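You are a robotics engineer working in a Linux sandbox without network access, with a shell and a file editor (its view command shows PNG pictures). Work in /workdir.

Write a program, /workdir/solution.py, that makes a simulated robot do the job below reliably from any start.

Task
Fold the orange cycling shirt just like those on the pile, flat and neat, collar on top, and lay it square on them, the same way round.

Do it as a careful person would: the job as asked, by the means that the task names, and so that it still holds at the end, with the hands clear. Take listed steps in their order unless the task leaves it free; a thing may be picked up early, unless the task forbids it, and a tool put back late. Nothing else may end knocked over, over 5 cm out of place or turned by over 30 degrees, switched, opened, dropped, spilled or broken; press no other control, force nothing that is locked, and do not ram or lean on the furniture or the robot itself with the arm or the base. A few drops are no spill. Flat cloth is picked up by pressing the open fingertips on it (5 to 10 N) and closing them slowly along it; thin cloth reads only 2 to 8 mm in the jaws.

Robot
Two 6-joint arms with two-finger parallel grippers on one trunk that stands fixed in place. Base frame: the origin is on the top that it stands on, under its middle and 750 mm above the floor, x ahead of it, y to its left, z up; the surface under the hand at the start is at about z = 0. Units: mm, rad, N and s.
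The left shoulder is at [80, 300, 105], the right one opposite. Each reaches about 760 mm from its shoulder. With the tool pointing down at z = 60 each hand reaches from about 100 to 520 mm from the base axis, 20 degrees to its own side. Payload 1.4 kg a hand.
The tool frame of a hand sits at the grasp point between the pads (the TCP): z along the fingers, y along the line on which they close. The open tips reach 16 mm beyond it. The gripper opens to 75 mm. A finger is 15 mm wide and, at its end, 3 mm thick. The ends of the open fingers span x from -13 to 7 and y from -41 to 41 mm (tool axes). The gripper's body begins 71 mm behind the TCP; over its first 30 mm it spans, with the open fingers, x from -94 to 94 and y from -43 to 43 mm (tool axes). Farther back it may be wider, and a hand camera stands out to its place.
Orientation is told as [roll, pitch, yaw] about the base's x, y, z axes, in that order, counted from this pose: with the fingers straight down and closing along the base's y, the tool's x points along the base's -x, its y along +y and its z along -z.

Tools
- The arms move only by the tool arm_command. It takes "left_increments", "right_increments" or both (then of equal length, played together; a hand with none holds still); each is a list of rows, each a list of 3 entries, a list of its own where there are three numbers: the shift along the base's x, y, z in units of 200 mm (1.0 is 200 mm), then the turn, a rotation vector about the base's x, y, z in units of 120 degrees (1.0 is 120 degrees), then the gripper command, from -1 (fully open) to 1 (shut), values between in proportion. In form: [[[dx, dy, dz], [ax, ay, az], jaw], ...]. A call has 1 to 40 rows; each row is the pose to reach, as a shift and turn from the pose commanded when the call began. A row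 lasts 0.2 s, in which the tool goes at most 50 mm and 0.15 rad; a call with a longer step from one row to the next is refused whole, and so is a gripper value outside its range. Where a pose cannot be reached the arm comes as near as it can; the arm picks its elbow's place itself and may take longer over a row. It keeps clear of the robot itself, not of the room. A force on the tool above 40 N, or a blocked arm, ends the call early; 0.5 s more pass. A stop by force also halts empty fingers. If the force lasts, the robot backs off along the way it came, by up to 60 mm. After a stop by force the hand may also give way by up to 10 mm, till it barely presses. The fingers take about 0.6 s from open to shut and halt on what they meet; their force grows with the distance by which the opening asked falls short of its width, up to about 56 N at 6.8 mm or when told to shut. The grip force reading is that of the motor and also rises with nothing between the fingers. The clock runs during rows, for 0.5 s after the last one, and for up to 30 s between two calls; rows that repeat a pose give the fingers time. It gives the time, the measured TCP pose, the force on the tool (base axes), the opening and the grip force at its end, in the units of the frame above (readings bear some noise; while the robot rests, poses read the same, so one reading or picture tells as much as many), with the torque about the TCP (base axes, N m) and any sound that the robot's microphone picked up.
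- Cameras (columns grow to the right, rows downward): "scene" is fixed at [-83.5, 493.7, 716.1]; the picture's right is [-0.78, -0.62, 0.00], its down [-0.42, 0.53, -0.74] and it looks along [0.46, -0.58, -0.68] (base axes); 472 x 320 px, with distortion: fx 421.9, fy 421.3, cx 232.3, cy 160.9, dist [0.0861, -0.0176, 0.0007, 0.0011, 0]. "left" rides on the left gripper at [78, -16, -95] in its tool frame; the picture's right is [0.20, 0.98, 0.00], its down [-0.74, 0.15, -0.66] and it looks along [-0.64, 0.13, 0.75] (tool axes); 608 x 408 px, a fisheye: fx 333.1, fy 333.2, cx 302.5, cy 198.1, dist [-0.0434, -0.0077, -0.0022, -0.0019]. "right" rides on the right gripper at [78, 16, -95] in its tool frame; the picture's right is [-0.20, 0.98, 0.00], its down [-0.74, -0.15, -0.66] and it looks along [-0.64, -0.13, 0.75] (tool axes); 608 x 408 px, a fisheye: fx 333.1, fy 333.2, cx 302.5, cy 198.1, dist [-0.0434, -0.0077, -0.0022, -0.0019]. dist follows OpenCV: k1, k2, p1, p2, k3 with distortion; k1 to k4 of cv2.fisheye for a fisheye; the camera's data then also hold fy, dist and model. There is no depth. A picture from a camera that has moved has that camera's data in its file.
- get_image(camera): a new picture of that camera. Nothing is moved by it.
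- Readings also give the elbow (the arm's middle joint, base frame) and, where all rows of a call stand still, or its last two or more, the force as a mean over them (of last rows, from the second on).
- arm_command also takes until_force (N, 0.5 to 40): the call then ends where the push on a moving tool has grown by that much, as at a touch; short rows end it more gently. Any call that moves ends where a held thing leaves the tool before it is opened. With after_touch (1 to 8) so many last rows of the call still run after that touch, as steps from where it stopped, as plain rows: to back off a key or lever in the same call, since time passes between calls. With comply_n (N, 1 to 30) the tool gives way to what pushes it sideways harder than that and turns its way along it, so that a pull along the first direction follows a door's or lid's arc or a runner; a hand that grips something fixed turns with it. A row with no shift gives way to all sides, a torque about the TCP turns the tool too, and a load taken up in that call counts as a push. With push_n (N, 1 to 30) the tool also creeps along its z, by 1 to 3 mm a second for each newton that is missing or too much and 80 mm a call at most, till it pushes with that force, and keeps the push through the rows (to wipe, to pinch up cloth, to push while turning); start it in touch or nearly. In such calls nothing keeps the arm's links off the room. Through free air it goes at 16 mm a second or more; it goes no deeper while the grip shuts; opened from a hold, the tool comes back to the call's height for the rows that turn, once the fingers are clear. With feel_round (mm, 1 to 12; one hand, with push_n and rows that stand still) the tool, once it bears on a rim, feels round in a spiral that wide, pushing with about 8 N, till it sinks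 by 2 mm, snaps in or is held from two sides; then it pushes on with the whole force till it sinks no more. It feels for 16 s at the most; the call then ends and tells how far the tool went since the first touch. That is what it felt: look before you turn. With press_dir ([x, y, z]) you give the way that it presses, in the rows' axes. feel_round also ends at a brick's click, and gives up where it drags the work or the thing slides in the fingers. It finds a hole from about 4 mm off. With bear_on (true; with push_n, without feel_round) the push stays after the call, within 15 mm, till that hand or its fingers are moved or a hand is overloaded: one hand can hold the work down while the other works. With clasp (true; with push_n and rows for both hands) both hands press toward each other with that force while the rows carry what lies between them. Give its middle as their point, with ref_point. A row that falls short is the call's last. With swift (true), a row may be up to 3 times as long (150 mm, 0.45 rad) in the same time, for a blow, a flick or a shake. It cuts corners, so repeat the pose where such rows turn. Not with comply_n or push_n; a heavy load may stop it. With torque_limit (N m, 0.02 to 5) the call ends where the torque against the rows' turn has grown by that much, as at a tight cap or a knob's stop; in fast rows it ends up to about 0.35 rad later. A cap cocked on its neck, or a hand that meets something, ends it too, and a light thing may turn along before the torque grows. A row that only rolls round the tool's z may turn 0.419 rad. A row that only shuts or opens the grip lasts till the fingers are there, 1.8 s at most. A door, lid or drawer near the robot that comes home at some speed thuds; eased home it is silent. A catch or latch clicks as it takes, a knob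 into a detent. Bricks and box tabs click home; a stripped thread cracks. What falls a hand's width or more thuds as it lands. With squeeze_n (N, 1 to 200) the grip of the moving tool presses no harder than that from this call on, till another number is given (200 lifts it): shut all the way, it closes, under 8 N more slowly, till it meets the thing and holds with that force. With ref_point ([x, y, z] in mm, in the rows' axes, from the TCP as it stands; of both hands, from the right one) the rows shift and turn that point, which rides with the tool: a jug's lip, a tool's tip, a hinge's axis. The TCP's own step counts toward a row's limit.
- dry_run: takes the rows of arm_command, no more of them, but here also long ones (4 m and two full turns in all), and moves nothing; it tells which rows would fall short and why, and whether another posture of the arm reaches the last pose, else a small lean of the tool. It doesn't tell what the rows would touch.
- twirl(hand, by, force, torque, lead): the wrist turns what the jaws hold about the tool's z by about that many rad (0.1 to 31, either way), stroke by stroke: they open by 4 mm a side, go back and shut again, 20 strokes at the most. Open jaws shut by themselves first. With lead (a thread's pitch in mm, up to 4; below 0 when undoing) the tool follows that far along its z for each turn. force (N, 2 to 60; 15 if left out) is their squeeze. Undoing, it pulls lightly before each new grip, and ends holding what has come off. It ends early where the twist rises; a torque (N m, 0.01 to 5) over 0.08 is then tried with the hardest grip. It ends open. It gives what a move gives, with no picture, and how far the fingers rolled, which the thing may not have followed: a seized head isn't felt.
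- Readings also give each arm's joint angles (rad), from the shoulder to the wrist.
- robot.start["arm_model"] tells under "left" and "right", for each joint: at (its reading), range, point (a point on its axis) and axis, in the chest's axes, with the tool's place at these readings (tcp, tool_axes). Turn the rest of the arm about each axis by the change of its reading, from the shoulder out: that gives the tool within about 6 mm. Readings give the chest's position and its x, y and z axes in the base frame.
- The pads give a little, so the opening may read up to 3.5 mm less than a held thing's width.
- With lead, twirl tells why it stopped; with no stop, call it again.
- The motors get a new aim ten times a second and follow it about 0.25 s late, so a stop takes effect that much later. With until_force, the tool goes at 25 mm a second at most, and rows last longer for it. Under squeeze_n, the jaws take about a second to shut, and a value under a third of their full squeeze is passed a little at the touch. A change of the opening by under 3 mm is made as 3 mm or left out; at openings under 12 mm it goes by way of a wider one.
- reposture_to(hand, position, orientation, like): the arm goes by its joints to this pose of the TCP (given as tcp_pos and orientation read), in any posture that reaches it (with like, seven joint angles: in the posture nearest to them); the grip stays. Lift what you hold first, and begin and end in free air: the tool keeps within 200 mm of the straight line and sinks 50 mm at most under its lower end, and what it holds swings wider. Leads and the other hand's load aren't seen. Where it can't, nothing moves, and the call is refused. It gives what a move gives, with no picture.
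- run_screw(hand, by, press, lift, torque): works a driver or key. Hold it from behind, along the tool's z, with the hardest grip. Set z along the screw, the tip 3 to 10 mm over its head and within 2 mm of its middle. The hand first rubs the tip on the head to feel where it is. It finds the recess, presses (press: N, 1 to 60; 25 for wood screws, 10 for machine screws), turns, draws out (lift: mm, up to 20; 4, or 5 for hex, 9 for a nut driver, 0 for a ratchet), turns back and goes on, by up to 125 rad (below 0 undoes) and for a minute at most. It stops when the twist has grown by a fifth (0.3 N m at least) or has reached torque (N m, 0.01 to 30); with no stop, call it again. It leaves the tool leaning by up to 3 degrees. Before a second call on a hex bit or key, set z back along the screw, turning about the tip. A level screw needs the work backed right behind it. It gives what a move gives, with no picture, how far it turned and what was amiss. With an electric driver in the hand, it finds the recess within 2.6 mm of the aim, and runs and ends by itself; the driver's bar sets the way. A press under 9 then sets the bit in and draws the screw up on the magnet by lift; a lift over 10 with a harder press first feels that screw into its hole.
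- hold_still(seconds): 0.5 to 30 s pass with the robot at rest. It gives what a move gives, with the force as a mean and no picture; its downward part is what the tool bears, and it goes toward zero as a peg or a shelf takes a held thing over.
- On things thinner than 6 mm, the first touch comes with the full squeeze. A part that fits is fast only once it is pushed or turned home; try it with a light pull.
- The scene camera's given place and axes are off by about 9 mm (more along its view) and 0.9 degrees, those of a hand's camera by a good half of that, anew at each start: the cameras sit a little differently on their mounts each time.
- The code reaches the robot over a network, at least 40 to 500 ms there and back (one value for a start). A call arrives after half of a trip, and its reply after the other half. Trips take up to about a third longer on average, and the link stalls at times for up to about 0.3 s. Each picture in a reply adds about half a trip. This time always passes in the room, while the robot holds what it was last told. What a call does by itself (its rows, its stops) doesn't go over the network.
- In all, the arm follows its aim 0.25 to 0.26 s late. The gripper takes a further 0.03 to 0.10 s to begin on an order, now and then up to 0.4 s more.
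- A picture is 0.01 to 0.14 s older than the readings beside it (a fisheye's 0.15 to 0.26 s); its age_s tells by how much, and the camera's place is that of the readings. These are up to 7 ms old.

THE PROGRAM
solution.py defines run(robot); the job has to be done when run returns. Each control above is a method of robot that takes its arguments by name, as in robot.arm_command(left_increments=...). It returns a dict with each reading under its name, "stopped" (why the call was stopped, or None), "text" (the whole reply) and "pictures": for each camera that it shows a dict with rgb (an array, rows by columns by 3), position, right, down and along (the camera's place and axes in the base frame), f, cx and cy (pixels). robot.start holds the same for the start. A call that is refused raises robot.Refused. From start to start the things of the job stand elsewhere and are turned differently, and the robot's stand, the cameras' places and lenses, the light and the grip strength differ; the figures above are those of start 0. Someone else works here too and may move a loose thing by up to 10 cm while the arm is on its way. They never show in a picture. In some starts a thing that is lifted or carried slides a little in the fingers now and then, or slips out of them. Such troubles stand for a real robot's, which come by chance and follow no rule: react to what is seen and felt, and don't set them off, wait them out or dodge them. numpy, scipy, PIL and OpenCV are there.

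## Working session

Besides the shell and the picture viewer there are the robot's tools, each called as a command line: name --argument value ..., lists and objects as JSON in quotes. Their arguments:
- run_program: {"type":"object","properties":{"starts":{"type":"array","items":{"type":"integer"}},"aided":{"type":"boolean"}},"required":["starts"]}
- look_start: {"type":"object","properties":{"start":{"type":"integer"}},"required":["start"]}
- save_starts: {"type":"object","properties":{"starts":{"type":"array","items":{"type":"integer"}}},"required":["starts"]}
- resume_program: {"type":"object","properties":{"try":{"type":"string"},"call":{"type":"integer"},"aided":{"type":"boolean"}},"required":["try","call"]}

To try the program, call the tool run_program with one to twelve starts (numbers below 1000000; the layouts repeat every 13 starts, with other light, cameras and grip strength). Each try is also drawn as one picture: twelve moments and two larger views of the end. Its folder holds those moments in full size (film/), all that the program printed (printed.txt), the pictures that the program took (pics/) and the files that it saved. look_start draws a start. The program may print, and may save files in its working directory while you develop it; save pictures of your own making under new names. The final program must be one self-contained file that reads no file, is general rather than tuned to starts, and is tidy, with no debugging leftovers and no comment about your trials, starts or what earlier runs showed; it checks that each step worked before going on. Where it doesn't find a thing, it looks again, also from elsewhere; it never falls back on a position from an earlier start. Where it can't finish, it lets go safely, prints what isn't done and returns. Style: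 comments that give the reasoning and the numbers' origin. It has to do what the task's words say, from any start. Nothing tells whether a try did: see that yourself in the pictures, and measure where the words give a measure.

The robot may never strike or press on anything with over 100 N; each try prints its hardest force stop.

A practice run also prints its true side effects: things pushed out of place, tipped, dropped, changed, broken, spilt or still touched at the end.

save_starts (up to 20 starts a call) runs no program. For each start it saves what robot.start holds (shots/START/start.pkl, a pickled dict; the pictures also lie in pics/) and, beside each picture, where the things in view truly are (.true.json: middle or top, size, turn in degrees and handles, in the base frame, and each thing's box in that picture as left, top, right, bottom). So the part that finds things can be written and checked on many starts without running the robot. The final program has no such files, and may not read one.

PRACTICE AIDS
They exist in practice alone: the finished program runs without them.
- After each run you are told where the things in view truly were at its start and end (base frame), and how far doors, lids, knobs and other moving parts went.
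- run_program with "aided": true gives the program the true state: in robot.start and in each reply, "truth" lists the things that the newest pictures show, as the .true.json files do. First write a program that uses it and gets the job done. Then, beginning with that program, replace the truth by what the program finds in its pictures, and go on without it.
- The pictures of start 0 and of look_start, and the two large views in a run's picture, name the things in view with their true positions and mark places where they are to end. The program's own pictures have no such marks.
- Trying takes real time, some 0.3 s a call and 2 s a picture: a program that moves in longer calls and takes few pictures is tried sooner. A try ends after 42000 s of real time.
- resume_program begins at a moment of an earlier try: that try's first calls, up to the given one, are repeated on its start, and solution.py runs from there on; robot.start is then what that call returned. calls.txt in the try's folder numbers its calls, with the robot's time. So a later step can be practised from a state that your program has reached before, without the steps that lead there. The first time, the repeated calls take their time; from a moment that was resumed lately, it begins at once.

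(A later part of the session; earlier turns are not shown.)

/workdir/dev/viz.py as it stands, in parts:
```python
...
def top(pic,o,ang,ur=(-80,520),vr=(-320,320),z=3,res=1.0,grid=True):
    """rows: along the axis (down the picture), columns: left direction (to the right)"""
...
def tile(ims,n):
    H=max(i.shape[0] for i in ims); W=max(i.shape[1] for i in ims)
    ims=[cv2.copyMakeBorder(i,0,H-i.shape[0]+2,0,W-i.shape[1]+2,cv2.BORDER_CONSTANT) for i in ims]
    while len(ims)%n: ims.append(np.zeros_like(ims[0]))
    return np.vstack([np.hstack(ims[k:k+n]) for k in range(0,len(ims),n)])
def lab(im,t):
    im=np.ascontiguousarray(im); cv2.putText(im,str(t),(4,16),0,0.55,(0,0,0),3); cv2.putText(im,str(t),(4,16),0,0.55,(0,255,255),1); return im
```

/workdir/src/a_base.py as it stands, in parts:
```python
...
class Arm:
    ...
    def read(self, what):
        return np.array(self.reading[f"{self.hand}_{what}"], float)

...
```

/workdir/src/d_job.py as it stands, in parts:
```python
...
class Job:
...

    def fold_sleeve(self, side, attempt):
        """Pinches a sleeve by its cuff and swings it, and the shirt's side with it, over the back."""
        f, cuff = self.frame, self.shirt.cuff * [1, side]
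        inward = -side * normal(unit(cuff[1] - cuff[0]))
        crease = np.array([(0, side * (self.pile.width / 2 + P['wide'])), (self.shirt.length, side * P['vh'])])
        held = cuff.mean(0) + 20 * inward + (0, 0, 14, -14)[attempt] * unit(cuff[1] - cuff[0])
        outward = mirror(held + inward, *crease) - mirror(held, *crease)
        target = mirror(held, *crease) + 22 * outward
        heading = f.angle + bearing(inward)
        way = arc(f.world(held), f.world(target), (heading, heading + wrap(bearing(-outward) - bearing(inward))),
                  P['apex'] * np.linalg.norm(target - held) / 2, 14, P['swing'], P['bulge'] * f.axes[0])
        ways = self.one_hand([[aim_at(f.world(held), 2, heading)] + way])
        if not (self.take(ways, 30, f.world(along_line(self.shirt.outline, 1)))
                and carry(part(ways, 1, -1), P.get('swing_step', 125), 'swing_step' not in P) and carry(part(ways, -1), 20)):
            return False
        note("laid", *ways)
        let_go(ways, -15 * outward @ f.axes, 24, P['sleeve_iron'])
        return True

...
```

```bash
cd /workdir; for s in 0 1 7; do echo "--- $s"; awk '/== fold_in_half/{c++} c==1' runs/013_start$s/log.txt | cut -c1-260 | head -42; done
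```

```text
--- 0
== fold_in_half
STRIP [ 0.09 77.51] [ 8.000e-02 -9.617e+01] 2.83 37.16 72.08
  PLANDETAIL [112.  84.   2.] [ 82. -57.   2.] sep 144 gap 39 9 9 -24/ -1 cam 0.9  23/  0 cam-0.9 [ 1.2 -0.3  2.6  0.6  1.4 -0.5] [ 1.5 -0.3  2.5  0.5  1.6  0.1]
  PLANDETAIL [152.  79.  48.] [122. -62.  48.] sep 144 gap 32 9 9 -18/ -0 cam 1.0  18/  9 cam-1.0 [ 1.1 -0.2  2.3  0.9  1.4 -0.6] [ 1.5 -0.2  2.3  0.8  1.8  0. ]
  PLANDETAIL [224.  69.  89.] [194. -71.  89.] sep 143 gap 32 8 9 -17/  4 cam 1.0  16/ 15 cam-1.0 [ 0.9 -0.1  2.   1.   1.4 -0.8] [ 1.2 -0.2  2.1  0.9  1.8 -0.2]
  PLANDETAIL [312.  57. 109.] [282. -82. 109.] sep 142 gap 32 9 9 -17/  6 cam 1.0  15/ 17 cam-1.0 [ 0.8  0.1  1.7  1.1  1.4 -1. ] [ 0.9 -0.1  1.9  0.9  1.7 -0.5]
  PLANDETAIL [392.  47.  96.] [362. -92.  96.] sep 141 gap 31 9 9 -18/  7 cam 1.0  14/ 16 cam-1.0 [ 0.6  0.4  1.4  1.1  1.3 -1.1] [ 0.7  0.1  1.8  0.9  1.6 -0.7]
  PLANDETAIL [464.  37.  61.] [ 434. -101.   61.] sep 141 gap 32 9 9 -17/ 10 cam 1.0  15/ 13 cam-1.0 [ 0.6  0.6  1.2  1.1  1.4 -1.2] [ 0.5  0.4  1.6  0.8  1.5 -0.8]
  PLANDETAIL [512.  31.  20.] [ 482. -106.   20.] sep 140 gap 32 9 9 -16/ 11 cam 1.0  16/ 10 cam-1.0 [ 0.5  0.8  1.   1.   1.4 -1.2] [ 0.5  0.6  1.5  0.8  1.5 -0.9]
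PLAN lr 17.5
 t=94.5 r n=8 tip [ 80. -57. 112.] err [-2.  0.  1.] lean 30 hd 167 F [-0.4  0.8  1.2] gap 30.0 q [ 1.5 -0.5  2.2  0.9  1.6  0.2] sw  
 t=96.6 l n=7 tip [108.  86. 113.] err [-4.  2.  1.] lean 24 hd -13 F [ 1.6 -1.8  0.9] gap 30.0 q [ 1.3 -0.4  2.2  1.   1.4 -0.5] sw  
 t=97.7 l n=2 tip [112.  84.  60.] err [-0. -0.  3.] lean 25 hd -13 F [ 0.1 -1.8  1.1] gap 30.0 q [ 1.2 -0.4  2.4  0.8  1.3 -0.5]   
 t=97.7 r n=2 tip [ 80. -56.  59.] err [-2.  1.  2.] lean 27 hd 167 F [-0.1  0.8  2.1] gap 30.0 q [ 1.5 -0.4  2.4  0.7  1.7  0.2]   
INPLACE left 69 [-2.29 -5.07] 0.79
INPLACE right 36 [-0.08  5.91] 0.45
 t=99.5 l n=1 tip [112.  79.  36.] err [ 2. -0.  2.] lean 27 hd -13 F [-1.3 -2.1  2.6] gap 30.0 q [ 1.2 -0.4  2.5  0.7  1.3 -0.5]   
 t=99.5 r n=1 tip [ 83. -52.  34.] err [-1.  1.  1.] lean 27 hd 167 F [-0.1  0.3  1.5] gap 30.0 q [ 1.5 -0.3  2.4  0.6  1.7  0.1]   
 t=100.7 l n=2 tip [113.  76.   8.] err [ 3. -3.  5.] lean 27 hd -13 F [-0.2  0.3  1.8] gap 30.0 q [ 1.2 -0.4  2.6  0.5  1.3 -0.5]   
 t=100.7 r n=2 tip [ 84. -46.  10.] err [-0.  6.  8.] lean 27 hd 167 F [-0.9 -1.1  6.6] gap 30.0 q [ 1.5 -0.3  2.5  0.5  1.6  0.1]   
 t=104.9 l n=17 tip [116.  79.   6.] err [ 13. -33.  17.] lean 26 hd -13 F [ 0.3 -1.2  7.7] gap 3.4 q [ 1.2 -0.4  2.6  0.5  1.4 -0.5]   
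 t=104.9 r n=17 tip [ 89. -51.   9.] err [ 8. 36. 19.] lean 26 hd 167 F [ 1.3  1.6 10.1] gap 1.4 q [ 1.5 -0.3  2.5  0.5  1.7  0.1]   
 t=106.4 l n=4 tip [111.  78.  22.] err [ 1. -2. -3.] lean 27 hd -13 F [-0.3  0.2 -1. ] gap 3.0 q [ 1.2 -0.4  2.5  0.6  1.3 -0.5]   
 t=106.4 r n=4 tip [ 87. -53.  22.] err [ 3.  0. -4.] lean 26 hd 167 F [-0.4 -1.5 -2.5] gap 1.3 q [ 1.5 -0.3  2.5  0.5  1.6  0.1]   
GAP fold_in_half 3.0 1.3
 t=107.3 l n=1 tip [112.  76.  17.] err [ 2. -3.  2.] lean 27 hd -13 F [ 0.3 -0.8  1.1] gap 3.0 q [ 1.2 -0.4  2.5  0.6  1.3 -0.5]   
 t=107.3 r n=1 tip [ 87. -49.  17.] err [2. 4. 4.] lean 26 hd 167 F [-0.7 -1.8  0. ] gap 1.2 q [ 1.5 -0.3  2.5  0.5  1.6  0.1]   
 t=109.2 l n=4 tip [109.  81.  24.] err [-1.  2. -4.] lean 27 hd -13 F [ 0.   0.7 -2.7] gap 30.0 q [ 1.2 -0.4  2.5  0.6  1.3 -0.5]   
 t=109.2 r n=4 tip [ 86. -55.  23.] err [ 2. -2. -5.] lean 26 hd 167 F [-0.3  0.3 -1.8] gap 30.4 q [ 1.5 -0.3  2.5  0.6  1.6  0.1]   
 t=110.8 l n=4 tip [115. 106. 118.] err [-0.  1. -2.] lean 21 hd -17 F [-1.3  0.9 -3.7] gap 30.0 q [ 1.2 -0.4  2.1  1.2  1.3 -0.7]   
 t=110.8 r n=4 tip [ 79. -78. 114.] err [ 0.  1. -5.] lean 24 hd 165 F [ 1.  -0.4 -2.7] gap 30.4 q [ 1.5 -0.4  2.2  1.   1.7  0.2]   
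FAILED fold_in_half
 t=113.1 l n=8 tip [321. 439. 221.] err [ 1. -4.  3.] lean 26 hd 118 F [-0.5 -0.4 -0.1] gap 30.0 q [-0.5 -0.1  1.5  1.3  1.6  0. ] sw  
 t=115.6 r n=9 tip [377. -68. 313.] err [1. 1. 2.] lean 34 hd 4 F [-2.3 -0.5 -2.9] gap 0.0 q [0.4 0.1 1.1 1.4 1.3 1.9] sw  
WATCH right [86. 23.] -5.7 0.81
--- 1
== fold_in_half
STRIP [4.000e-02 7.002e+01] [ 4.000e-02 -9.562e+01] -8.87 5.69 65.3
  PLANDETAIL [82. 99.  2.] [ 83. -32.   2.] sep 131 gap 40 14 9 -41/-20 cam-0.6   7/  0 cam-1.0 [ 0.5 -0.3  3.   0.4  0.7  1.7] [ 1.5  0.1  2.1  0.8  1.6 -0. ]
  PLANDETAIL [122.  98.  35.] [123. -32.  35.] sep 130 gap 41 14 9 -29/-22 cam-0.9   6/  3 cam-1.0 [ 0.5 -0.3  2.6  0.9  0.9  2. ] [ 1.4  0.1  2.   0.9  1.6 -0.1]
  PLANDETAIL [196.  98.  63.] [195. -32.  63.] sep 130 gap 32 14 9 -22/-12 cam-0.9   6/ 11 cam-1.0 [ 0.5 -0.2  2.3  1.   1.1  2. ] [ 1.2  0.1  1.9  1.   1.7 -0.3]
  PLANDETAIL [285.  97.  76.] [284. -31.  76.] sep 129 gap 31 14 9 -14/ -5 cam-1.0   6/ 17 cam-1.0 [0.5 0.  2.  1.1 1.3 2. ] [ 1.   0.2  1.8  0.9  1.8 -0.5]
  PLANDETAIL [367.  97.  67.] [364. -31.  67.] sep 128 gap 31 14 9 -11/ -2 cam-1.0  10/ 17 cam-1.0 [0.4 0.3 1.7 1.1 1.4 2. ] [ 0.8  0.3  1.7  0.8  1.7 -0.7]
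  PLANDETAIL [440.  97.  43.] [436. -30.  44.] sep 127 gap 31 14 9  -8/  3 cam-1.0  16/ 15 cam-1.0 [0.4 0.5 1.5 1.1 1.5 1.9] [ 0.7  0.5  1.5  0.8  1.5 -0.9]
  PLANDETAIL [489.  96.  16.] [485. -30.  16.] sep 127 gap 31 14 9  -7/  4 cam-1.0  17/ 14 cam-1.0 [0.3 0.7 1.3 1.  1.5 1.9] [ 0.6  0.7  1.3  0.8  1.5 -1. ]
PLAN lr 35.5
 t=98.2 l n=5 tip [ 79.  98. 114.] err [-2. -0.  2.] lean 66 hd 152 F [ 0.1 -0.8 -0.3] gap 30.0 q [ 0.4 -0.3  2.7  1.1  0.5  1.3] sw  
 t=100.2 r n=6 tip [ 83. -26. 114.] err [-0.  6.  1.] lean 14 hd 178 F [0.4 1.5 0.2] gap 30.0 q [ 1.5 -0.1  1.9  1.1  1.6 -0. ] sw  
 t=101.4 l n=2 tip [ 82.  97. 108.] err [ 3. -1. 50.] lean 66 hd 152 F [ 0.4 -0.1  1. ] gap 30.0 q [ 0.4 -0.3  2.7  1.1  0.5  1.3]   SHORT  row 1 (row 1: the arm would meet the robot's body; short by 22.0 mm and 0.052 rad)
 t=101.4 r n=2 tip [ 82. -26.  88.] err [-1.  5. 32.] lean 13 hd 178 F [ 0.4 -2.  -0.7] gap 30.0 q [ 1.5 -0.1  2.   1.   1.6 -0. ]   SHORT  row 1 (row 1: the arm would meet the robot's body; short by 22.0 mm and 0.052 rad)
real 1245
--- 7
== fold_in_half
STRIP [-2.000e-02  9.271e+01] [-3.000e-02 -8.956e+01] 1.1 -5.54 72.75
  PLANDETAIL [88. 86.  2.] [ 80. -60.   2.] sep 146 gap 40 9 14  -7/  0 cam 1.0  37/-23 cam 0.6 [ 1.5 -0.1  2.3  0.8  1.6 -0.1] [ 0.8 -0.3  2.9  0.2  0.8  2. ]
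  PLANDETAIL [127.  84.  35.] [119. -61.  35.] sep 145 gap 32 9 14  -5/  4 cam 1.0  35/-21 cam 0.7 [ 1.3 -0.1  2.2  0.9  1.6 -0.2] [ 0.7 -0.3  2.7  0.6  0.9  2. ]
  PLANDETAIL [197.  80.  62.] [189. -64.  62.] sep 145 gap 32 9 14  -7/  9 cam 1.0  32/-12 cam 0.8 [ 1.1 -0.1  2.1  1.   1.6 -0.5] [ 0.6 -0.2  2.5  0.8  1.   2. ]
  PLANDETAIL [282.  76.  76.] [276. -67.  76.] sep 144 gap 32 9 14 -11/  9 cam 1.0  26/ -1 cam 0.9 [ 0.9  0.1  1.9  0.9  1.6 -0.7] [ 0.5 -0.1  2.2  0.8  1.2  2. ]
  PLANDETAIL [360.  72.  69.] [354. -70.  69.] sep 143 gap 32 9 14 -11/  9 cam 1.0  18/  6 cam 0.9 [ 0.7  0.3  1.7  1.   1.5 -0.9] [0.4 0.1 2.  0.8 1.3 2. ]
  PLANDETAIL [430.  69.  46.] [425. -73.  46.] sep 142 gap 32 11 14 -12/ 11 cam 1.0  15/  7 cam 1.0 [ 0.6  0.5  1.5  0.9  1.5 -1. ] [0.4 0.4 1.7 0.8 1.4 2. ]
  PLANDETAIL [476.  66.  20.] [472. -75.  20.] sep 142 gap 32 11 14 -13/ 11 cam 1.0  12/  6 cam 1.0 [ 0.6  0.6  1.4  0.9  1.5 -1.1] [0.4 0.6 1.5 0.9 1.4 2. ]
PLAN lr 40.1
 t=77.1 r n=14 tip [ 81. -59. 111.] err [ 1.  0. -1.] lean 67 hd 33 F [-0.7  0.9  0.8] gap 30.0 q [ 0.6 -0.3  2.7  0.7  0.4  1.7] sw  
 t=79.1 l n=7 tip [ 90.  84. 113.] err [ 2. -2.  1.] lean 11 hd -1 F [ 0.8 -1.4  1.4] gap 30.0 q [ 1.4 -0.2  2.   1.2  1.6 -0.1] sw  
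 t=80.2 l n=2 tip [89. 85. 61.] err [ 2. -1.  4.] lean 10 hd -1 F [ 0.1 -1.6  1.3] gap 30.0 q [ 1.4 -0.2  2.2  1.   1.5 -0.1]   
 t=80.2 r n=2 tip [ 81. -58.  61.] err [1. 1. 3.] lean 58 hd 32 F [ 0.2 -0.2  1.4] gap 30.0 q [ 0.7 -0.3  2.8  0.4  0.6  1.8]   
INPLACE left 110 [-7.12 -6.2 ] 1.04
INPLACE right 81 [-3.74  3.03] 0.92
 t=81.7 l n=1 tip [81. 80. 37.] err [ 2. -0.  3.] lean 10 hd -1 F [0.4 1.6 0.5] gap 30.0 q [ 1.5 -0.2  2.3  0.9  1.6 -0.1]   
 t=81.7 r n=1 tip [ 75. -57.  37.] err [1. 1. 3.] lean 53 hd 31 F [ 1.2 -0.9  2.4] gap 30.0 q [ 0.8 -0.3  2.9  0.3  0.7  1.9]   
 t=83.1 l n=3 tip [80. 81.  9.] err [ 1.  1. 10.] lean 8 hd -2 F [-0.1  0.  -0.6] gap 30.0 q [ 1.5 -0.1  2.3  0.8  1.5 -0.1]  stopped in row 3 (right hand): the force on the tool passed its limit at 45 N (the readings are from after the stop); the commanded po
 t=83.1 r n=3 tip [ 77. -55.  28.] err [ 3.  3. 22.] lean 50 hd 30 F [-2.4 -3.   4. ] gap 29.9 q [ 0.8 -0.3  2.9  0.3  0.7  2. ]  stopped in row 3 (right hand): the force on the tool passed its limit at 45 N (the readings are from after the stop); the commande
 t=84.5 l n=17 tip [80. 82.  7.] err [ 2. -9. 10.] lean 8 hd -2 F [-0.3  0.9  0.2] gap 30.0 q [ 1.5 -0.1  2.3  0.8  1.5 -0.1]   SHORT  row 3 (row 3: the arm would meet the robot's body; short by 8.0 mm and 0.035 rad)
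 t=84.5 r n=17 tip [ 79. -57.  23.] err [ 7. 26. 31.] lean 48 hd 30 F [ 0.1  5.2 10.8] gap 29.9 q [ 0.8 -0.3  2.9  0.3  0.8  2. ]   SHORT  row 3 (row 3: the arm would meet the robot's body; short by 8.0 mm and 0.035 rad)
 t=86.0 l n=4 tip [81. 75. 31.] err [ 1. -5.  5.] lean 11 hd -2 F [ 0.1  0.1 -1.1] gap 0.0 q [ 1.5 -0.2  2.3  0.8  1.6 -0.1]   
 t=86.0 r n=4 tip [ 77. -57.  26.] err [ 2.  1. -0.] lean 49 hd 30 F [0.7 0.1 0.5] gap 0.0 q [ 0.8 -0.3  2.9  0.3  0.7  2. ]   
GAP fold_in_half 0.0 0.0
 t=87.0 l n=1 tip [80. 72. 26.] err [ 1. -7. 12.] lean 11 hd -2 F [0.  0.2 0.5] gap 0.0 q [ 1.5 -0.1  2.3  0.8  1.6 -0.1]   
 t=87.0 r n=1 tip [ 78. -56.  23.] err [3. 2. 9.] lean 49 hd 30 F [-3.3 -8.2 19.5] gap 0.0 q [ 0.8 -0.3  2.9  0.3  0.8  2. ]   
 t=88.2 l n=4 tip [81. 72. 24.] err [ 1. -7. -4.] lean 11 hd -2 F [ 0.2  0.7 -0.1] gap 30.0 q [ 1.5 -0.1  2.3  0.8  1.6 -0.1]  stopped in row 2 (right hand): the force on the tool passed its limit at 57 N (the readings are from after the stop); the commanded p
 t=88.2 r n=4 tip [ 68. -61.  29.] err [-6. -2.  1.] lean 50 hd 30 F [-4.9 -5.6  9.4] gap 29.5 q [ 0.8 -0.3  2.9  0.4  0.7  2. ]  stopped in row 2 (right hand): the force on the tool passed its limit at 57 N (the readings are from after the stop); the commande
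 t=89.7 l n=4 tip [ 81. 101. 119.] err [-2.  1. -1.] lean 3 hd -2 F [-0.6  2.6 -2.1] gap 30.0 q [ 1.5 -0.2  1.9  1.3  1.6 -0.1]   
 t=89.7 r n=4 tip [ 67. -88. 114.] err [ 1. -0. -6.] lean 59 hd 30 F [-1.1 -0.3 -2.3] gap 30.4 q [ 0.6 -0.3  2.6  1.2  0.6  1.7]   
FAILED fold_in_half
 t=91.8 l n=7 tip [321. 444. 218.] err [ 1.  1. -1.] lean 25 hd 118 F [-1.4 -0.4 -2.7] gap 30.0 q [-0.5 -0.1  1.5  1.3  1.6 -0. ] sw  
 t=95.2 r n=14 tip [ 329. -118.  439.] err [ 2.  2. -6.] lean 53 hd -105 F [-0.6 -0.5 -2.9] gap 0.0 q [ 0.9 -0.2  1.   1.4  1.9 -1.9] sw  
WATCH right [78. 12.] -1.2 0.86
```

```bash
cd /workdir; ls runs/013_start0 runs/013_start6 | head -70; cat dev/mont.py
```

```text
runs/013_start0:
calls.txt
film
film.png
log.txt
moves.pkl
pics
printed.txt
solution.py
v01_table.jpg
v02_top.jpg
v03_top.jpg
v04_top.jpg
v05_top.jpg
v06_top.jpg
v07_top.jpg
v08_top.jpg
views.pkl

runs/013_start6:
calls.txt
film
film.png
log.txt
moves.pkl
pics
printed.txt
solution.py
v01_table.jpg
v02_top.jpg
v03_top.jpg
v04_top.jpg
v05_top.jpg
v06_top.jpg
v07_fold_in_half_laidl.jpg
v08_fold_in_half_laidr.jpg
v09_fold_in_half_laidS.jpg
v10_pack.jpg
v11_pack.jpg
v12_pack.jpg
v13_pack.jpg
v14_lay_apexl.jpg
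v15_lay_apexr.jpg
v16_lay_apexS.jpg
v17_final.jpg
views.pkl
exec(open('/workdir/dev/viz.py').read())
# usage: mont.py run starts(comma) pattern(comma) scale [cols]
run=sys.argv[1]; starts=sys.argv[2].split(','); pats=sys.argv[3].split(','); sc=float(sys.argv[4])
rows=[]
for s in starts:
    fs=sorted(f for p in pats for f in glob.glob(f'/workdir/runs/{run}_start{s}/v*{p}.jpg'))
    rows.append([lab(cv2.resize(cv2.imread(f),None,fx=sc,fy=sc,interpolation=cv2.INTER_AREA),s+' '+os.path.basename(f)[1:-4]) for f in fs])
if len(sys.argv)>5: n=int(sys.argv[5]); ims=sum(rows,[])
else:
    n=max(map(len,rows)); b=np.zeros((10,10,3),np.uint8); ims=sum([r+[b]*(n-len(r)) for r in rows],[])
m=tile(ims,n); cv2.imwrite('/workdir/dev/m.png',m); print(m.shape)
```

```bash
cd /workdir; python3 - <<'E'
exec(open('/workdir/dev/viz.py').read())
ims=[]
for s in [0,1,2,3,7,8,9,4,5,6,10,12]:
    fs=sorted(glob.glob(f'/workdir/runs/013_start{s}/v*top.jpg'))
    ims.append(lab(cv2.resize(cv2.imread(fs[1])[:, 50:-50],None,fx=.85,fy=.85,interpolation=cv2.INTER_AREA),str(s)))
m=tile(ims,6); cv2.imwrite('dev/m.png',m); print(m.shape)
E
for s in 0 1 2 3 7 8 9 4 5 6 10 12; do echo "$s: $(grep -E '^(VARIANT)' runs/013_start$s/log.txt | cut -c9-150) $(grep -E '^(GAP|EDGE|FAILED)' runs/013_start$s/log.txt | sed 's/fold_in_half/H/;s/fold_sleeve/S/' | tr '\n' ';' | cut -c1-300)"; done
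```

```text
(888, 1440, 3)
0: {'stop': 1} GAP S 3.2;GAP S 2.5;EDGE 1 0.42;EDGE -1 8.69;GAP H 3.0 1.3;FAILED H;GAP H 0.0 0.0;FAILED H;GAP H 0.0 0.0;FAILED H;GAP H 0.0 0.0;FAILED H;
1: {'stop': 1, 'half_z': 16, 'half_apex': 0.35, 'swing': (0.1, 0.28, 0.5, 0.7, 0.88), 'swing_step': 48} GAP S 2.8;GAP S 2.8;EDGE 1 -15.21;EDGE -1 19.79;
2: {'stop': 1, 'half': 'hem', 'swing': (0.2, 0.55, 0.88)} GAP S 2.8;GAP S 3.2;EDGE 1 -3.66;EDGE -1 1.36;GAP H 3.2 2.8;GAP lay 10.8 0.0;FAILED lay;
3: {'stop': 1, 'half_z': 24, 'half_apex': 0.7, 'sleeve_iron': 0, 'swing': (0.1, 0.28, 0.5, 0.7, 0.88)} GAP S 3.6;GAP S 3.0;EDGE 1 -3.59;EDGE -1 2.3;GAP H 0.0 0.0;FAILED H;GAP H 0.0 0.0;FAILED H;GAP H 0.0 0.0;FAILED H;GAP H 0.0 0.0;FAILED H;
7: {'stop': 1, 'half_apex': 0.35, 'half_iron': 70, 'half_short': 40, 'sleeve_iron': 40, 'swing': (0.2, 0.55, 0.88)} GAP S 2.7;GAP S 3.2;EDGE 1 0.08;EDGE -1 11.16;GAP H 0.0 0.0;FAILED H;GAP H 0.0 0.0;FAILED H;
8: {'stop': 1, 'half_open': 22, 'half_in': 6, 'half_step': 45, 'drag_z': 30, 'bulge': 10} GAP S 2.8;GAP S 2.8;EDGE 1 -5.07;EDGE -1 1.19;GAP H 0.0 0.0;FAILED H;GAP H 0.0 0.0;FAILED H;GAP H 0.0 0.0;FAILED H;GAP H 0.0 0.0;FAILED H;
9: {'stop': 1, 'half': 'hem', 'half_z': 16, 'roll_z': 150, 'vh': 84} GAP S 2.7;GAP S 2.9;EDGE 1 10.32;EDGE -1 17.48;GAP H 2.7 2.6;GAP lay 0.0 1.9;FAILED lay;GAP lay 2.7 2.4;FAILED lay;GAP lay 3.1 2.9;
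4: {} GAP S 2.7;GAP S 2.7;EDGE 1 -4.24;EDGE -1 -1.59;
5: {'half': 'hem', 'roll_z': 90, 'swing': (0.1, 0.28, 0.5, 0.7, 0.88)} GAP S 3.1;GAP S 2.9;EDGE 1 26.52;EDGE -1 -11.61;FAILED H;GAP H 0.0 3.1;FAILED H;GAP H 0.0 1.5;FAILED H;GAP H 0.0 1.8;FAILED H;
6: {'half_apex': 0.7, 'half_z': 16, 'vh': 84, 'swing': (0.1, 0.28, 0.5, 0.7, 0.88), 'swing_step': 48} GAP S 3.7;GAP S 3.1;EDGE 1 15.11;EDGE -1 5.18;GAP H 2.0 0.0;FAILED H;GAP H 2.0 0.0;FAILED H;GAP H 2.6 3.1;FAILED lay;GAP lay 3.3 4.2;
10: {'half_open': 22, 'half_in': 6, 'drag_z': 60, 'swing': (0.2, 0.55, 0.88)} GAP S 3.3;GAP S 2.8;EDGE 1 5.94;EDGE -1 1.85;
12: {'half': 'hem', 'half_z': 24, 'bulge': 35, 'sleeve_iron': 40} GAP S 2.4;GAP S 3.1;EDGE 1 35.25;EDGE -1 -12.18;GAP H 0.0 2.1;FAILED H;
```

View /workdir/dev/m.png

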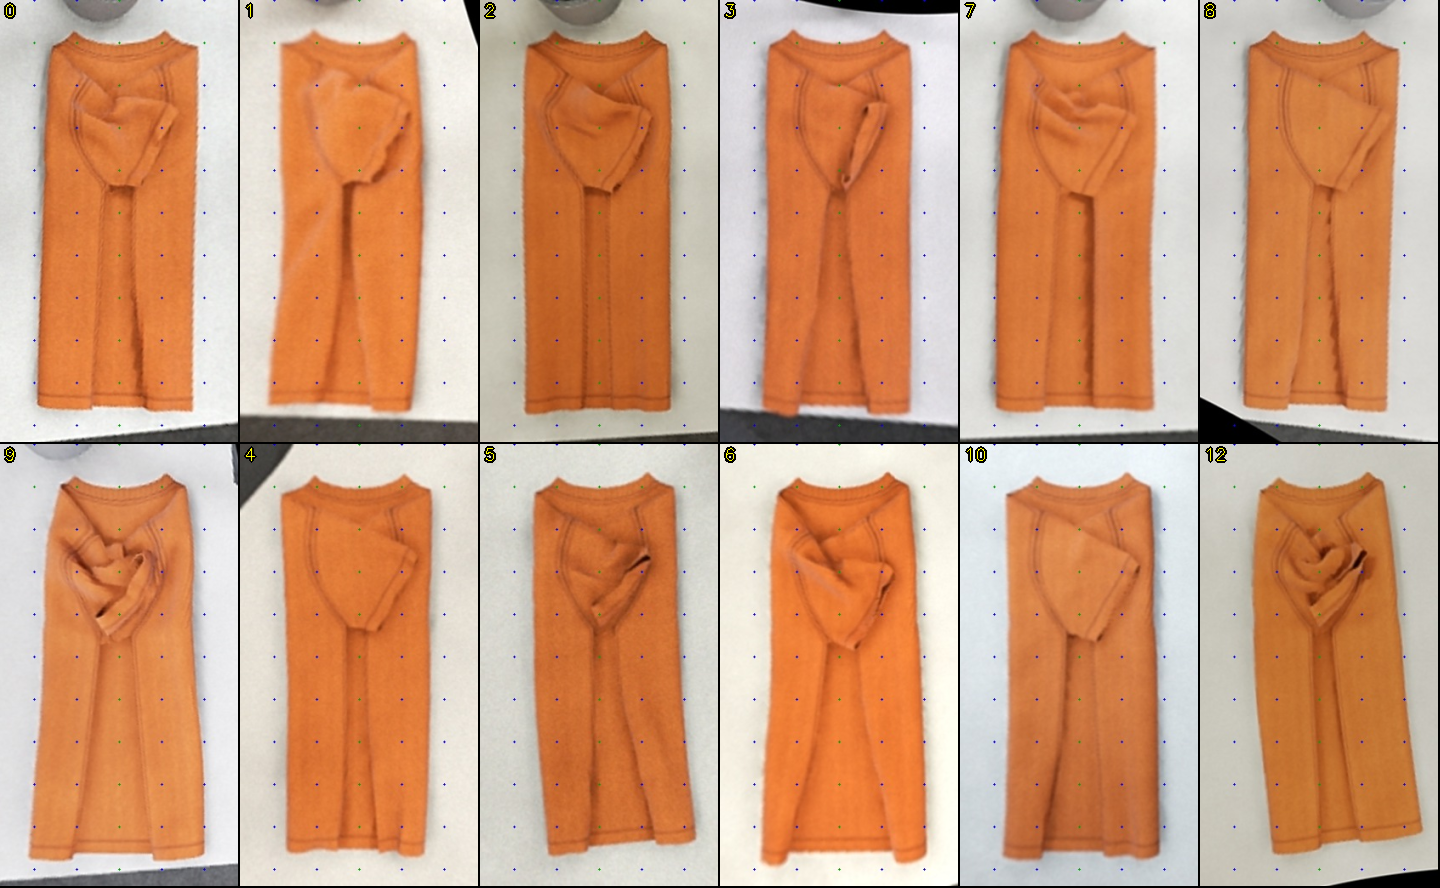

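```bash
cd /workdir; python3 dev/mont.py 013 2,9,6 pack,final 0.55 6
```

```text
(762, 1428, 3)
```

View /workdir/dev/m.png

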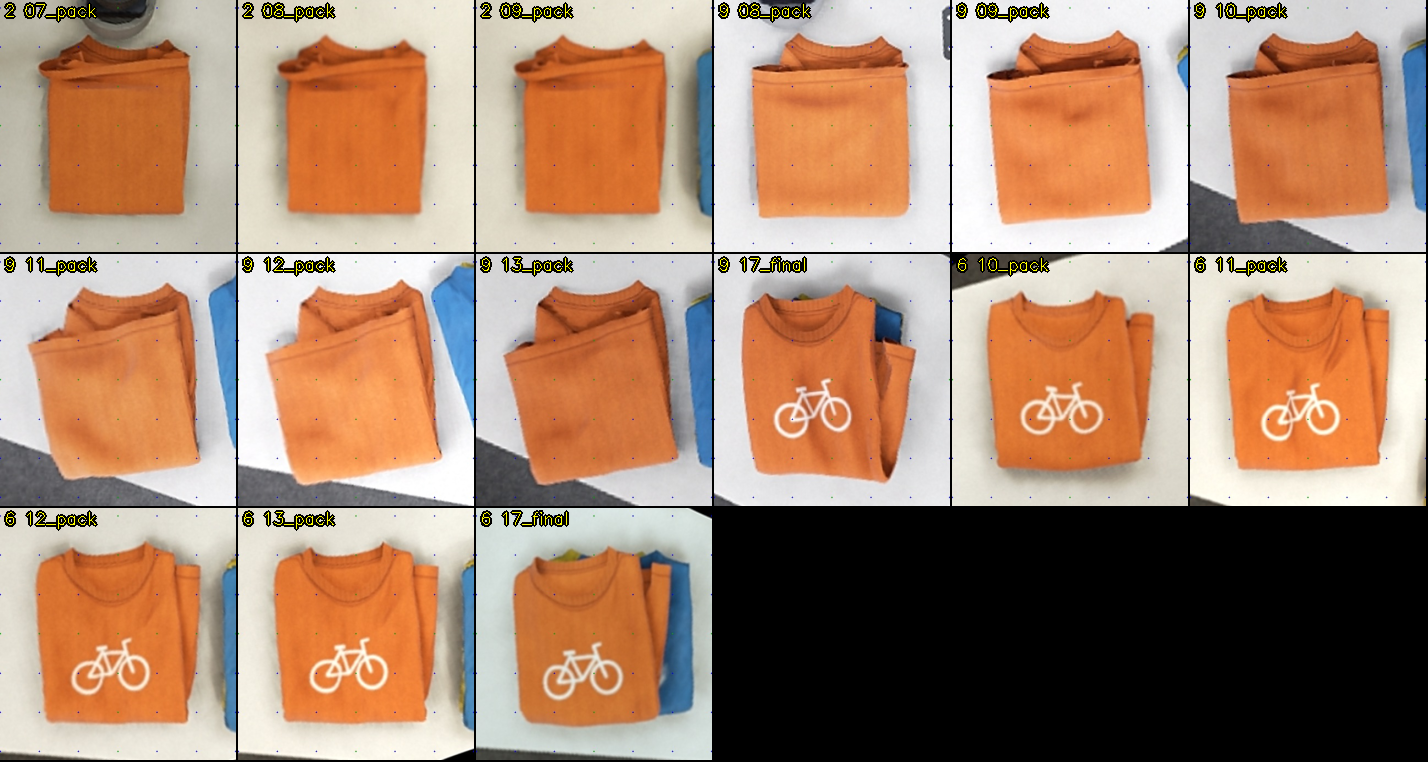

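```bash
cd /workdir; awk '/== lay/{c++} c>=2' runs/013_start6/log.txt | cut -c1-200 | head -50; grep -E "^(PILE|PACKET|GOAL|==)" runs/013_start6/log.txt | tr '\n' ';'; python3 - <<'E'
exec(open('/workdir/dev/viz.py').read())
d='/workdir/runs/013_start6/'
ims=[lab(cv2.resize(cv2.imread(d+f),(608,408)),f) for f in ['v14_lay_apexl.jpg','v15_lay_apexr.jpg','v16_lay_apexS.jpg','v09_fold_in_half_laidS.jpg']]
m=tile(ims,2); cv2.imwrite('dev/m.png',m); print(m.shape)
E
```

```text
== lay
  PLANDETAIL [426.  78.   2.] [314. -30.   2.] sep 156 gap 39 14 11  -7/  1 cam-1.0  16/ -1 cam-1.0 [0.4 0.7 1.3 1.2 1.5 1.3] [ 0.8  0.3  1.9  0.7  1.6 -0. ]
  PLANDETAIL [426.  78.  45.] [314. -30.  45.] sep 156 gap 32 14 11  -3/  1 cam-1.0  14/  2 cam-1.0 [0.4 0.7 1.2 1.3 1.5 1.3] [ 0.8  0.3  1.7  0.9  1.6 -0. ]
  PLANDETAIL [421.  82.  87.] [309. -26.  87.] sep 156 gap 32 14 11  -2/  2 cam-1.0  13/  3 cam-1.0 [0.4 0.6 1.1 1.4 1.5 1.3] [ 0.9  0.3  1.5  1.1  1.7 -0. ]
  PLANDETAIL [382. 121.  87.] [269.  13.  87.] sep 156 gap 32 14 11  -3/ -5 cam-1.0  10/ -1 cam-1.0 [0.4 0.5 1.3 1.5 1.6 1.3] [1.  0.4 1.4 1.1 1.6 0.1]
  PLANDETAIL [338. 163.  87.] [224.  56.  87.] sep 156 gap 32 14 13  -5/ -9 cam-1.0   8/ -4 cam-1.0 [0.3 0.4 1.5 1.4 1.6 1.2] [1.1 0.5 1.3 1.2 1.6 0.3]
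  PLANDETAIL [301. 199.  70.] [187.  92.  70.] sep 156 gap 32 14 13  -6/-10 cam-1.0   6/ -5 cam-1.0 [0.3 0.2 1.8 1.3 1.6 1.1] [1.2 0.6 1.2 1.2 1.6 0.4]
  PLANDETAIL [279. 220.  54.] [165. 114.  54.] sep 156 gap 32 14 13  -6/ -8 cam-1.0   6/ -3 cam-1.0 [0.2 0.1 2.  1.2 1.6 1. ] [1.3 0.7 1.2 1.2 1.6 0.4]
PLAN lr 9.5
 t=262.7 r n=8 tip [316. -31. 110.] err [ 2. -1. -2.] lean 23 hd 139 F [1.9 0.5 1.1] gap 43.8 q [ 0.8  0.1  1.7  0.9  1.6 -0. ] sw  
 t=264.6 l n=5 tip [421.  69. 113.] err [-4. -9.  2.] lean 7 hd 141 F [-3.3  0.7 -1.3] gap 43.8 q [0.4 0.6 1.  1.5 1.5 1.3] sw  
 t=266.0 l n=2 tip [423.  72.  61.] err [-2. -6.  4.] lean 6 hd 142 F [-0.5  0.   0.4] gap 43.8 q [0.4 0.7 1.1 1.4 1.5 1.3]   
 t=266.0 r n=2 tip [314. -30.  61.] err [1. 0. 4.] lean 19 hd 139 F [0.  0.5 1.8] gap 43.8 q [ 0.8  0.2  1.8  0.8  1.6 -0. ]   
INPLACE left 280 [-1.51 -5.03] 50.78
INPLACE right 98 [-8.52 -2.51] 0.67
 t=268.9 l n=1 tip [428.  80.  37.] err [-1. -3.  3.] lean 6 hd 142 F [-0.3 -0.7  0.5] gap 43.8 q [0.4 0.7 1.2 1.3 1.5 1.3]   
 t=268.9 r n=1 tip [307. -33.  37.] err [ 3. -0.  3.] lean 17 hd 139 F [0.7 0.  2.4] gap 43.8 q [ 0.8  0.2  1.8  0.8  1.6 -0. ]   
 t=270.5 l n=3 tip [430.  78.  10.] err [ 2. -6. 11.] lean 7 hd 141 F [-0.4 -0.6  4.8] gap 43.8 q [0.4 0.7 1.3 1.2 1.5 1.3]   
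 t=270.5 r n=3 tip [308. -32.   9.] err [3. 0. 8.] lean 16 hd 139 F [ 0.5 -0.2  2.6] gap 43.8 q [ 0.8  0.3  1.9  0.7  1.6 -0. ]   
 t=274.8 l n=16 tip [439.  75.   8.] err [ 14. -21.  28.] lean 7 hd 141 F [ 1.  -2.   9.1] gap 3.3 q [0.4 0.7 1.3 1.1 1.4 1.3]   
 t=274.8 r n=16 tip [307. -41.   2.] err [19.  9. 16.] lean 14 hd 139 F [-0.7 -2.3  5.8] gap 4.2 q [ 0.8  0.3  1.9  0.7  1.6 -0. ]   
 t=276.5 l n=4 tip [427.  80.  21.] err [-2. -3. -6.] lean 8 hd 141 F [ 4.4 -1.8 -0.1] gap 3.3 q [0.4 0.7 1.2 1.2 1.4 1.3]   
 t=276.5 r n=4 tip [305. -36.  19.] err [ 1. -3. -6.] lean 15 hd 139 F [ 2.1  1.8 -0.3] gap 4.2 q [ 0.8  0.3  1.9  0.7  1.6 -0. ]   
GAP lay 3.3 4.2
 t=279.3 l n=9 tip [385. 122.  82.] err [ 0. -4. -5.] lean 6 hd 139 F [-1.6  0.8 -0.7] gap 3.3 q [0.4 0.5 1.3 1.4 1.6 1.2]   
 t=279.3 r n=9 tip [261.   9.  88.] err [ 1. -2.  1.] lean 9 hd 139 F [-2.3 -4.3 -1.9] gap 4.2 q [1.  0.4 1.5 1.2 1.6 0.1]   
 t=284.1 l n=10 tip [285. 223.  56.] err [ 4. -3.  2.] lean 9 hd 139 F [ 0.8 -2.6  1.2] gap 3.3 q [0.2 0.1 1.9 1.2 1.6 1. ]   
 t=284.1 r n=10 tip [157. 108.  57.] err [ 2. -4.  2.] lean 6 hd 138 F [-1.2 -4.4 -1.6] gap 4.2 q [1.3 0.6 1.2 1.2 1.6 0.5]   
 t=286.0 l n=4 tip [274. 231.  63.] err [-2. -1. -5.] lean 10 hd 138 F [ 0.  -0.6 -1.5] gap 40.0 q [0.2 0.1 1.9 1.3 1.6 1. ]   
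 t=286.0 r n=4 tip [150. 115.  60.] err [ 1. -2. -7.] lean 7 hd 138 F [ 1.3 -1.1 -1.4] gap 40.5 q [1.3 0.6 1.2 1.2 1.6 0.5]   
 t=287.6 l n=3 tip [300. 252. 118.] err [-1. -2. -2.] lean 5 hd 139 F [-2.7 -0.6 -1.2] gap 40.0 q [0.1 0.1 1.7 1.4 1.6 0.9]   
 t=287.6 r n=3 tip [127.  97. 118.] err [ 3.  3. -2.] lean 9 hd 138 F [0.9 0.9 0.1] gap 40.5 q [1.4 0.5 1.1 1.3 1.6 0.5]   
 t=289.9 r n=7 tip [ 349. -363.  225.] err [-1. -1.  6.] lean 25 hd 78 F [1.8 0.6 1.7] gap 40.5 q [-0.2 -0.1  1.5  1.3  1.6  0. ] sw  
 t=291.8 l n=5 tip [335. 113. 444.] err [ 9. -3. -2.] lean 54 hd -173 F [-0.5  0.8 -3. ] gap 0.0 q [ 0.3 -0.1  0.9  1.4  1.3  1.9] sw  
PACKET left [278. 107.] 45.9 228.0 191.0
 t=295.4 l n=6 tip [324. 441. 227.] err [ 3. -1.  8.] lean 25 hd 119 F [0.2 0.3 1.3] gap 0.0 q [-0.5 -0.1  1.5  1.3  1.6  0. ] sw  
real 2710
== survey;PILE [282. 116.] 47.8 217.0 175.0 42.0;== fold_sleeve;== fold_sleeve;GOAL [ 491.3  -265.54] 28.71 [ 410. -150.] 28.71 228.26;== slide;== fold_in_half;== fold_in_half;== fold_in_half;PACKET right [ 506. -104.] 208.5 227.0 205.0;PILE [272. 108.] 47.8 217.0 175.0 42.0;GOAL [ 440. -100.] 47.8 [271.95 108.02];== slide;PACKET right [450. -92.] 61.5 230.0 202.0;== slide;PACKET right [433. -43.] 48.6 229.0 203.0;== lay;PACKET right [432. -44.] 48.8 227.0 202.0;== lay;PACKET left [278. 107.] 45.9 228.0 191.0;(820, 1220, 3)
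```

View /workdir/dev/m.png

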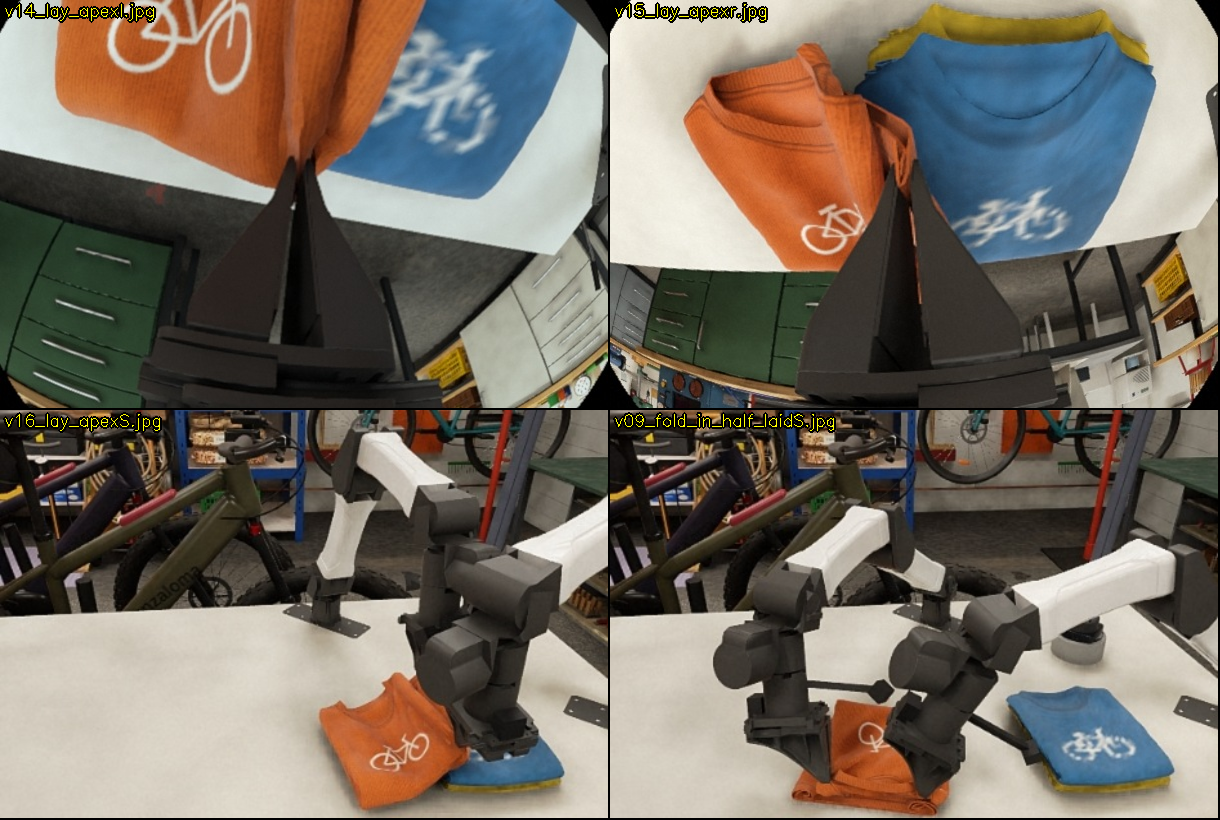

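```bash
cd /workdir; for s in 6 5; do echo "--- $s"; awk '/== fold_in_half/{c++} c>=1' runs/013_start$s/log.txt | grep -E "STRIP|INPLACE|GAP|n=1[5-9] |WATCH|==" | cut -c1-150 | head -32;  awk '/== fold_in_half/{c++} c==1' runs/013_start$s/log.txt | grep -m1 PLANDETAIL; done; echo; for s in 4 10; do tail -4 runs/013_start$s/log.txt | cut -c1-260; done; echo; awk '/== lay/{c++} c>=1' runs/013_start9/log.txt | grep -E "INPLACE|GAP|n=1[5-9] |==" | cut -c1-150
```

```text
--- 6
== fold_in_half
STRIP [-8.000e-02  8.826e+01] [ -0.17 -70.08] -3.44 -46.59 67.58
INPLACE left 40 [ 10.01 -14.8 ] 1.02
INPLACE right 118 [-1.57 -5.91] 0.71
 t=118.0 l n=18 tip [ 208. -222.   19.] err [ 16. -40.  50.] lean 31 hd 32 F [ 1.3 -2.2  8.9] gap 2.0 q [1.3 0.8 1.2 0.7 1.7 0.3]   
 t=118.0 r n=18 tip [ 272. -330.   -2.] err [-0.  9. 10.] lean 11 hd 32 F [-1.6  1.1  6.4] gap 0.0 q [-0.4  0.1  2.2  1.   1.4  0.6]   
GAP fold_in_half 2.0 0.0
WATCH right [ 215. -260.] 33.8 0.74
== fold_in_half
STRIP [-3.000e-02  7.685e+01] [ -0.12 -86.5 ] -9.55 -38.15 69.21
INPLACE left 27 [  9.67 -16.24] 0.96
INPLACE right 115 [-2.   -6.03] 0.79
 t=149.2 l n=18 tip [ 202. -222.   19.] err [ 14. -45.  53.] lean 35 hd 31 F [0.4 0.5 9.7] gap 2.0 q [1.3 0.7 1.3 0.5 1.8 0.3]   
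 t=149.2 r n=18 tip [ 264. -333.   -2.] err [2. 6. 8.] lean 8 hd 32 F [0.9 0.7 6.5] gap 2.0 q [-0.4  0.1  2.2  0.9  1.5  0.6]   
GAP fold_in_half 2.0 0.0
WATCH right [ 204. -260.] 29.6 0.69
== fold_in_half
STRIP [2.000e-02 7.759e+01] [-5.000e-02 -8.975e+01] -5.75 -12.88 69.84
INPLACE left 25 [ 12.14 -20.38] 0.72
INPLACE right 117 [ 0.15 -8.14] 0.64
 t=179.6 l n=19 tip [ 203. -218.   20.] err [ 17. -48.  53.] lean 37 hd 29 F [ 0.4 -1.5  9.1] gap 2.9 q [1.3 0.6 1.4 0.4 1.8 0.2]   
 t=179.6 r n=19 tip [ 250. -327.   -0.] err [ 3.  8. 10.] lean 8 hd 30 F [1.7 1.6 8. ] gap 3.1 q [-0.4  0.   2.3  0.9  1.5  0.7]   
GAP fold_in_half 2.6 3.1
== slide
== slide
== lay
INPLACE left 224 [-51.1  -42.88] 12.28
INPLACE right 99 [-8.67 -2.5 ] 0.63
== lay
INPLACE left 280 [-1.51 -5.03] 50.78
INPLACE right 98 [-8.52 -2.51] 0.67
 t=274.8 l n=16 tip [439.  75.   8.] err [ 14. -21.  28.] lean 7 hd 141 F [ 1.  -2.   9.1] gap 3.3 q [0.4 0.7 1.3 1.1 1.4 1.3]   
  PLANDETAIL [ 193. -210.    2.] [ 272. -320.    2.] sep 135 gap 38 9 2 -25/ -3 cam 0.9  10/  1 cam 1.0 [1.3 0.8 1.2 0.8 1.7 0.3] [-0.3  0.1  2.2  1.   1.5  0.7]
--- 5
== fold_in_half
STRIP [-9.000e-02  9.269e+01] [ -0.11 -65.11] -35.21 2.95 74.87
INPLACE left 37 [-1.05 -1.18] 2.49
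INPLACE right 115 [ 25.47 -12.84] 1.61
WATCH right [ 250. -291.] 45.7 0.81
== fold_in_half
STRIP [-9.000e-02  9.193e+01] [ -0.11 -65.8 ] -37.8 1.8 74.87
INPLACE left 37 [-0.76 -0.03] 2.24
INPLACE right 119 [ 26.52 -13.78] 2.03
 t=121.6 l n=19 tip [515.  49.  -2.] err [ 33. -15.  39.] lean 30 hd 45 F [0.8 1.7 8.3] gap 0.0 q [ 0.5  0.7  1.4  0.6  1.4 -0.3]   
 t=121.6 r n=19 tip [605. -93.  12.] err [35.  8. 57.] lean 37 hd 66 F [ 2.2  0.9 10. ] gap 3.1 q [0.5 1.  0.8 0.9 2.  0.8]   
GAP fold_in_half 0.0 3.1
WATCH right [ 247. -289.] 45.6 0.81
== fold_in_half
STRIP [-0.09 88.44] [ -0.13 -70.44] -39.09 -0.31 76.78
INPLACE left 39 [-0.17 -0.09] 1.95
INPLACE right 114 [17.62 -6.86] 2.2
 t=148.7 l n=19 tip [510.  50.  -2.] err [ 34. -17.  37.] lean 29 hd 44 F [-0.6 -0.2  6.4] gap 0.0 q [ 0.5  0.7  1.4  0.6  1.4 -0.3]   
 t=148.7 r n=19 tip [ 622. -100.   10.] err [39.  9. 62.] lean 37 hd 71 F [-0.6  0.   9.7] gap 1.5 q [0.4 1.  0.7 0.8 2.  0.6]   
GAP fold_in_half 0.0 1.5
WATCH right [ 246. -288.] 45.1 0.83
== fold_in_half
STRIP [-8.000e-02  8.748e+01] [ -0.12 -73.1 ] -35.82 -1.15 76.18
INPLACE left 38 [-0.62 -0.07] 1.68
INPLACE right 115 [19.25 -6.41] 1.87
 t=175.3 l n=19 tip [513.  49.  -3.] err [ 34. -16.  38.] lean 30 hd 44 F [ 0.8 -0.1  8.7] gap 0.0 q [ 0.5  0.7  1.4  0.6  1.4 -0.3]   
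 t=175.3 r n=19 tip [624. -95.   9.] err [39.  8. 64.] lean 37 hd 75 F [ 2.5  1.3 11.5] gap 1.8 q [0.4 1.  0.8 0.8 2.  0.6]   
GAP fold_in_half 0.0 1.8
WATCH right [ 245. -288.] 44.3 0.83
  PLANDETAIL [522.  43.   2.] [606. -85.   2.] sep 153 gap 39 9 9 -32/  6 cam 0.8 -31/ 19 cam 0.7 [ 0.5  0.7  1.4  0.5  1.4 -0.3] [0.5 1.1 0.8 0.9 2.1 0.8]

PLAN lr 33.0
 t=104.8 r n=5 tip [ 337. -347.  113.] err [1. 2. 1.] lean 21 hd 46 F [-0.8  1.5  1.4] gap 30.0 q [-0.1 -0.2  2.   1.   1.7  0.6] sw  
 t=107.8 l n=10 tip [ 261. -236.  123.] err [41. 26. 11.] lean 40 hd 47 F [ 4.8 12.5  0.1] gap 29.2 q [1.3 0.7 0.9 0.9 1.8 0.5] sw  
real 1222
PLAN lr 32.6
 t=93.8 r n=5 tip [ 301. -338.  114.] err [ 4. -2.  2.] lean 8 hd 28 F [ 1.3 -0.5  1.5] gap 22.0 q [-0.2 -0.1  1.9  1.2  1.6  0.8] sw  
 t=96.5 l n=10 tip [ 248. -200.  124.] err [47. 37. 14.] lean 31 hd 43 F [ 7.5 13.5  1.8] gap 20.7 q [1.2 0.7 0.8 1.1 1.7 0.4] sw  
real 1192

== lay
INPLACE left 133 [-6.77  0.51] 2.59
INPLACE right 65 [23.05 10.63] 1.03
 t=208.4 l n=19 tip [ 379. -116.    3.] err [ 25. -20.  54.] lean 30 hd -82 F [-0.9  3.4 12.2] gap 0.0 q [ 1.2  0.8  1.2  0.9  2.1 -1.9]   
 t=208.4 r n=19 tip [558. -30.   3.] err [51. 36. 50.] lean 38 hd 117 F [-0.2 -0.4  7.9] gap 1.9 q [0.5 0.7 1.3 0.4 1.6 0. ]   
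GAP lay 0.0 1.9
== lay
INPLACE left 102 [-9.97  2.76] 1.02
INPLACE right 57 [12.48 18.15] 1.29
 t=233.1 l n=19 tip [364. -92.   4.] err [ 29. -14.  48.] lean 29 hd -80 F [-1.6  2.   9.8] gap 2.7 q [ 1.2  0.8  1.3  1.   2.1 -1.8]   
 t=233.1 r n=19 tip [547. -31.   8.] err [41. 30. 54.] lean 36 hd 114 F [ 1.7  1.2 10.4] gap 2.4 q [0.5 0.7 1.3 0.4 1.6 0.1]   
GAP lay 2.7 2.4
== slide
== lay
INPLACE left 112 [-7.   -3.27] 1.09
INPLACE right 68 [10.58 10.46] 1.6
 t=276.9 l n=19 tip [360. -92.   3.] err [26. -4. 52.] lean 30 hd -87 F [-1.8  3.2 10.3] gap 3.2 q [ 1.2  0.7  1.5  0.8  2.1 -2. ]   
 t=276.9 r n=19 tip [535. -17.   7.] err [30. 30. 56.] lean 35 hd 122 F [-0.7 -0.2  9.8] gap 2.9 q [ 0.5  0.7  1.3  0.5  1.5 -0. ]   
GAP lay 3.1 2.9
```

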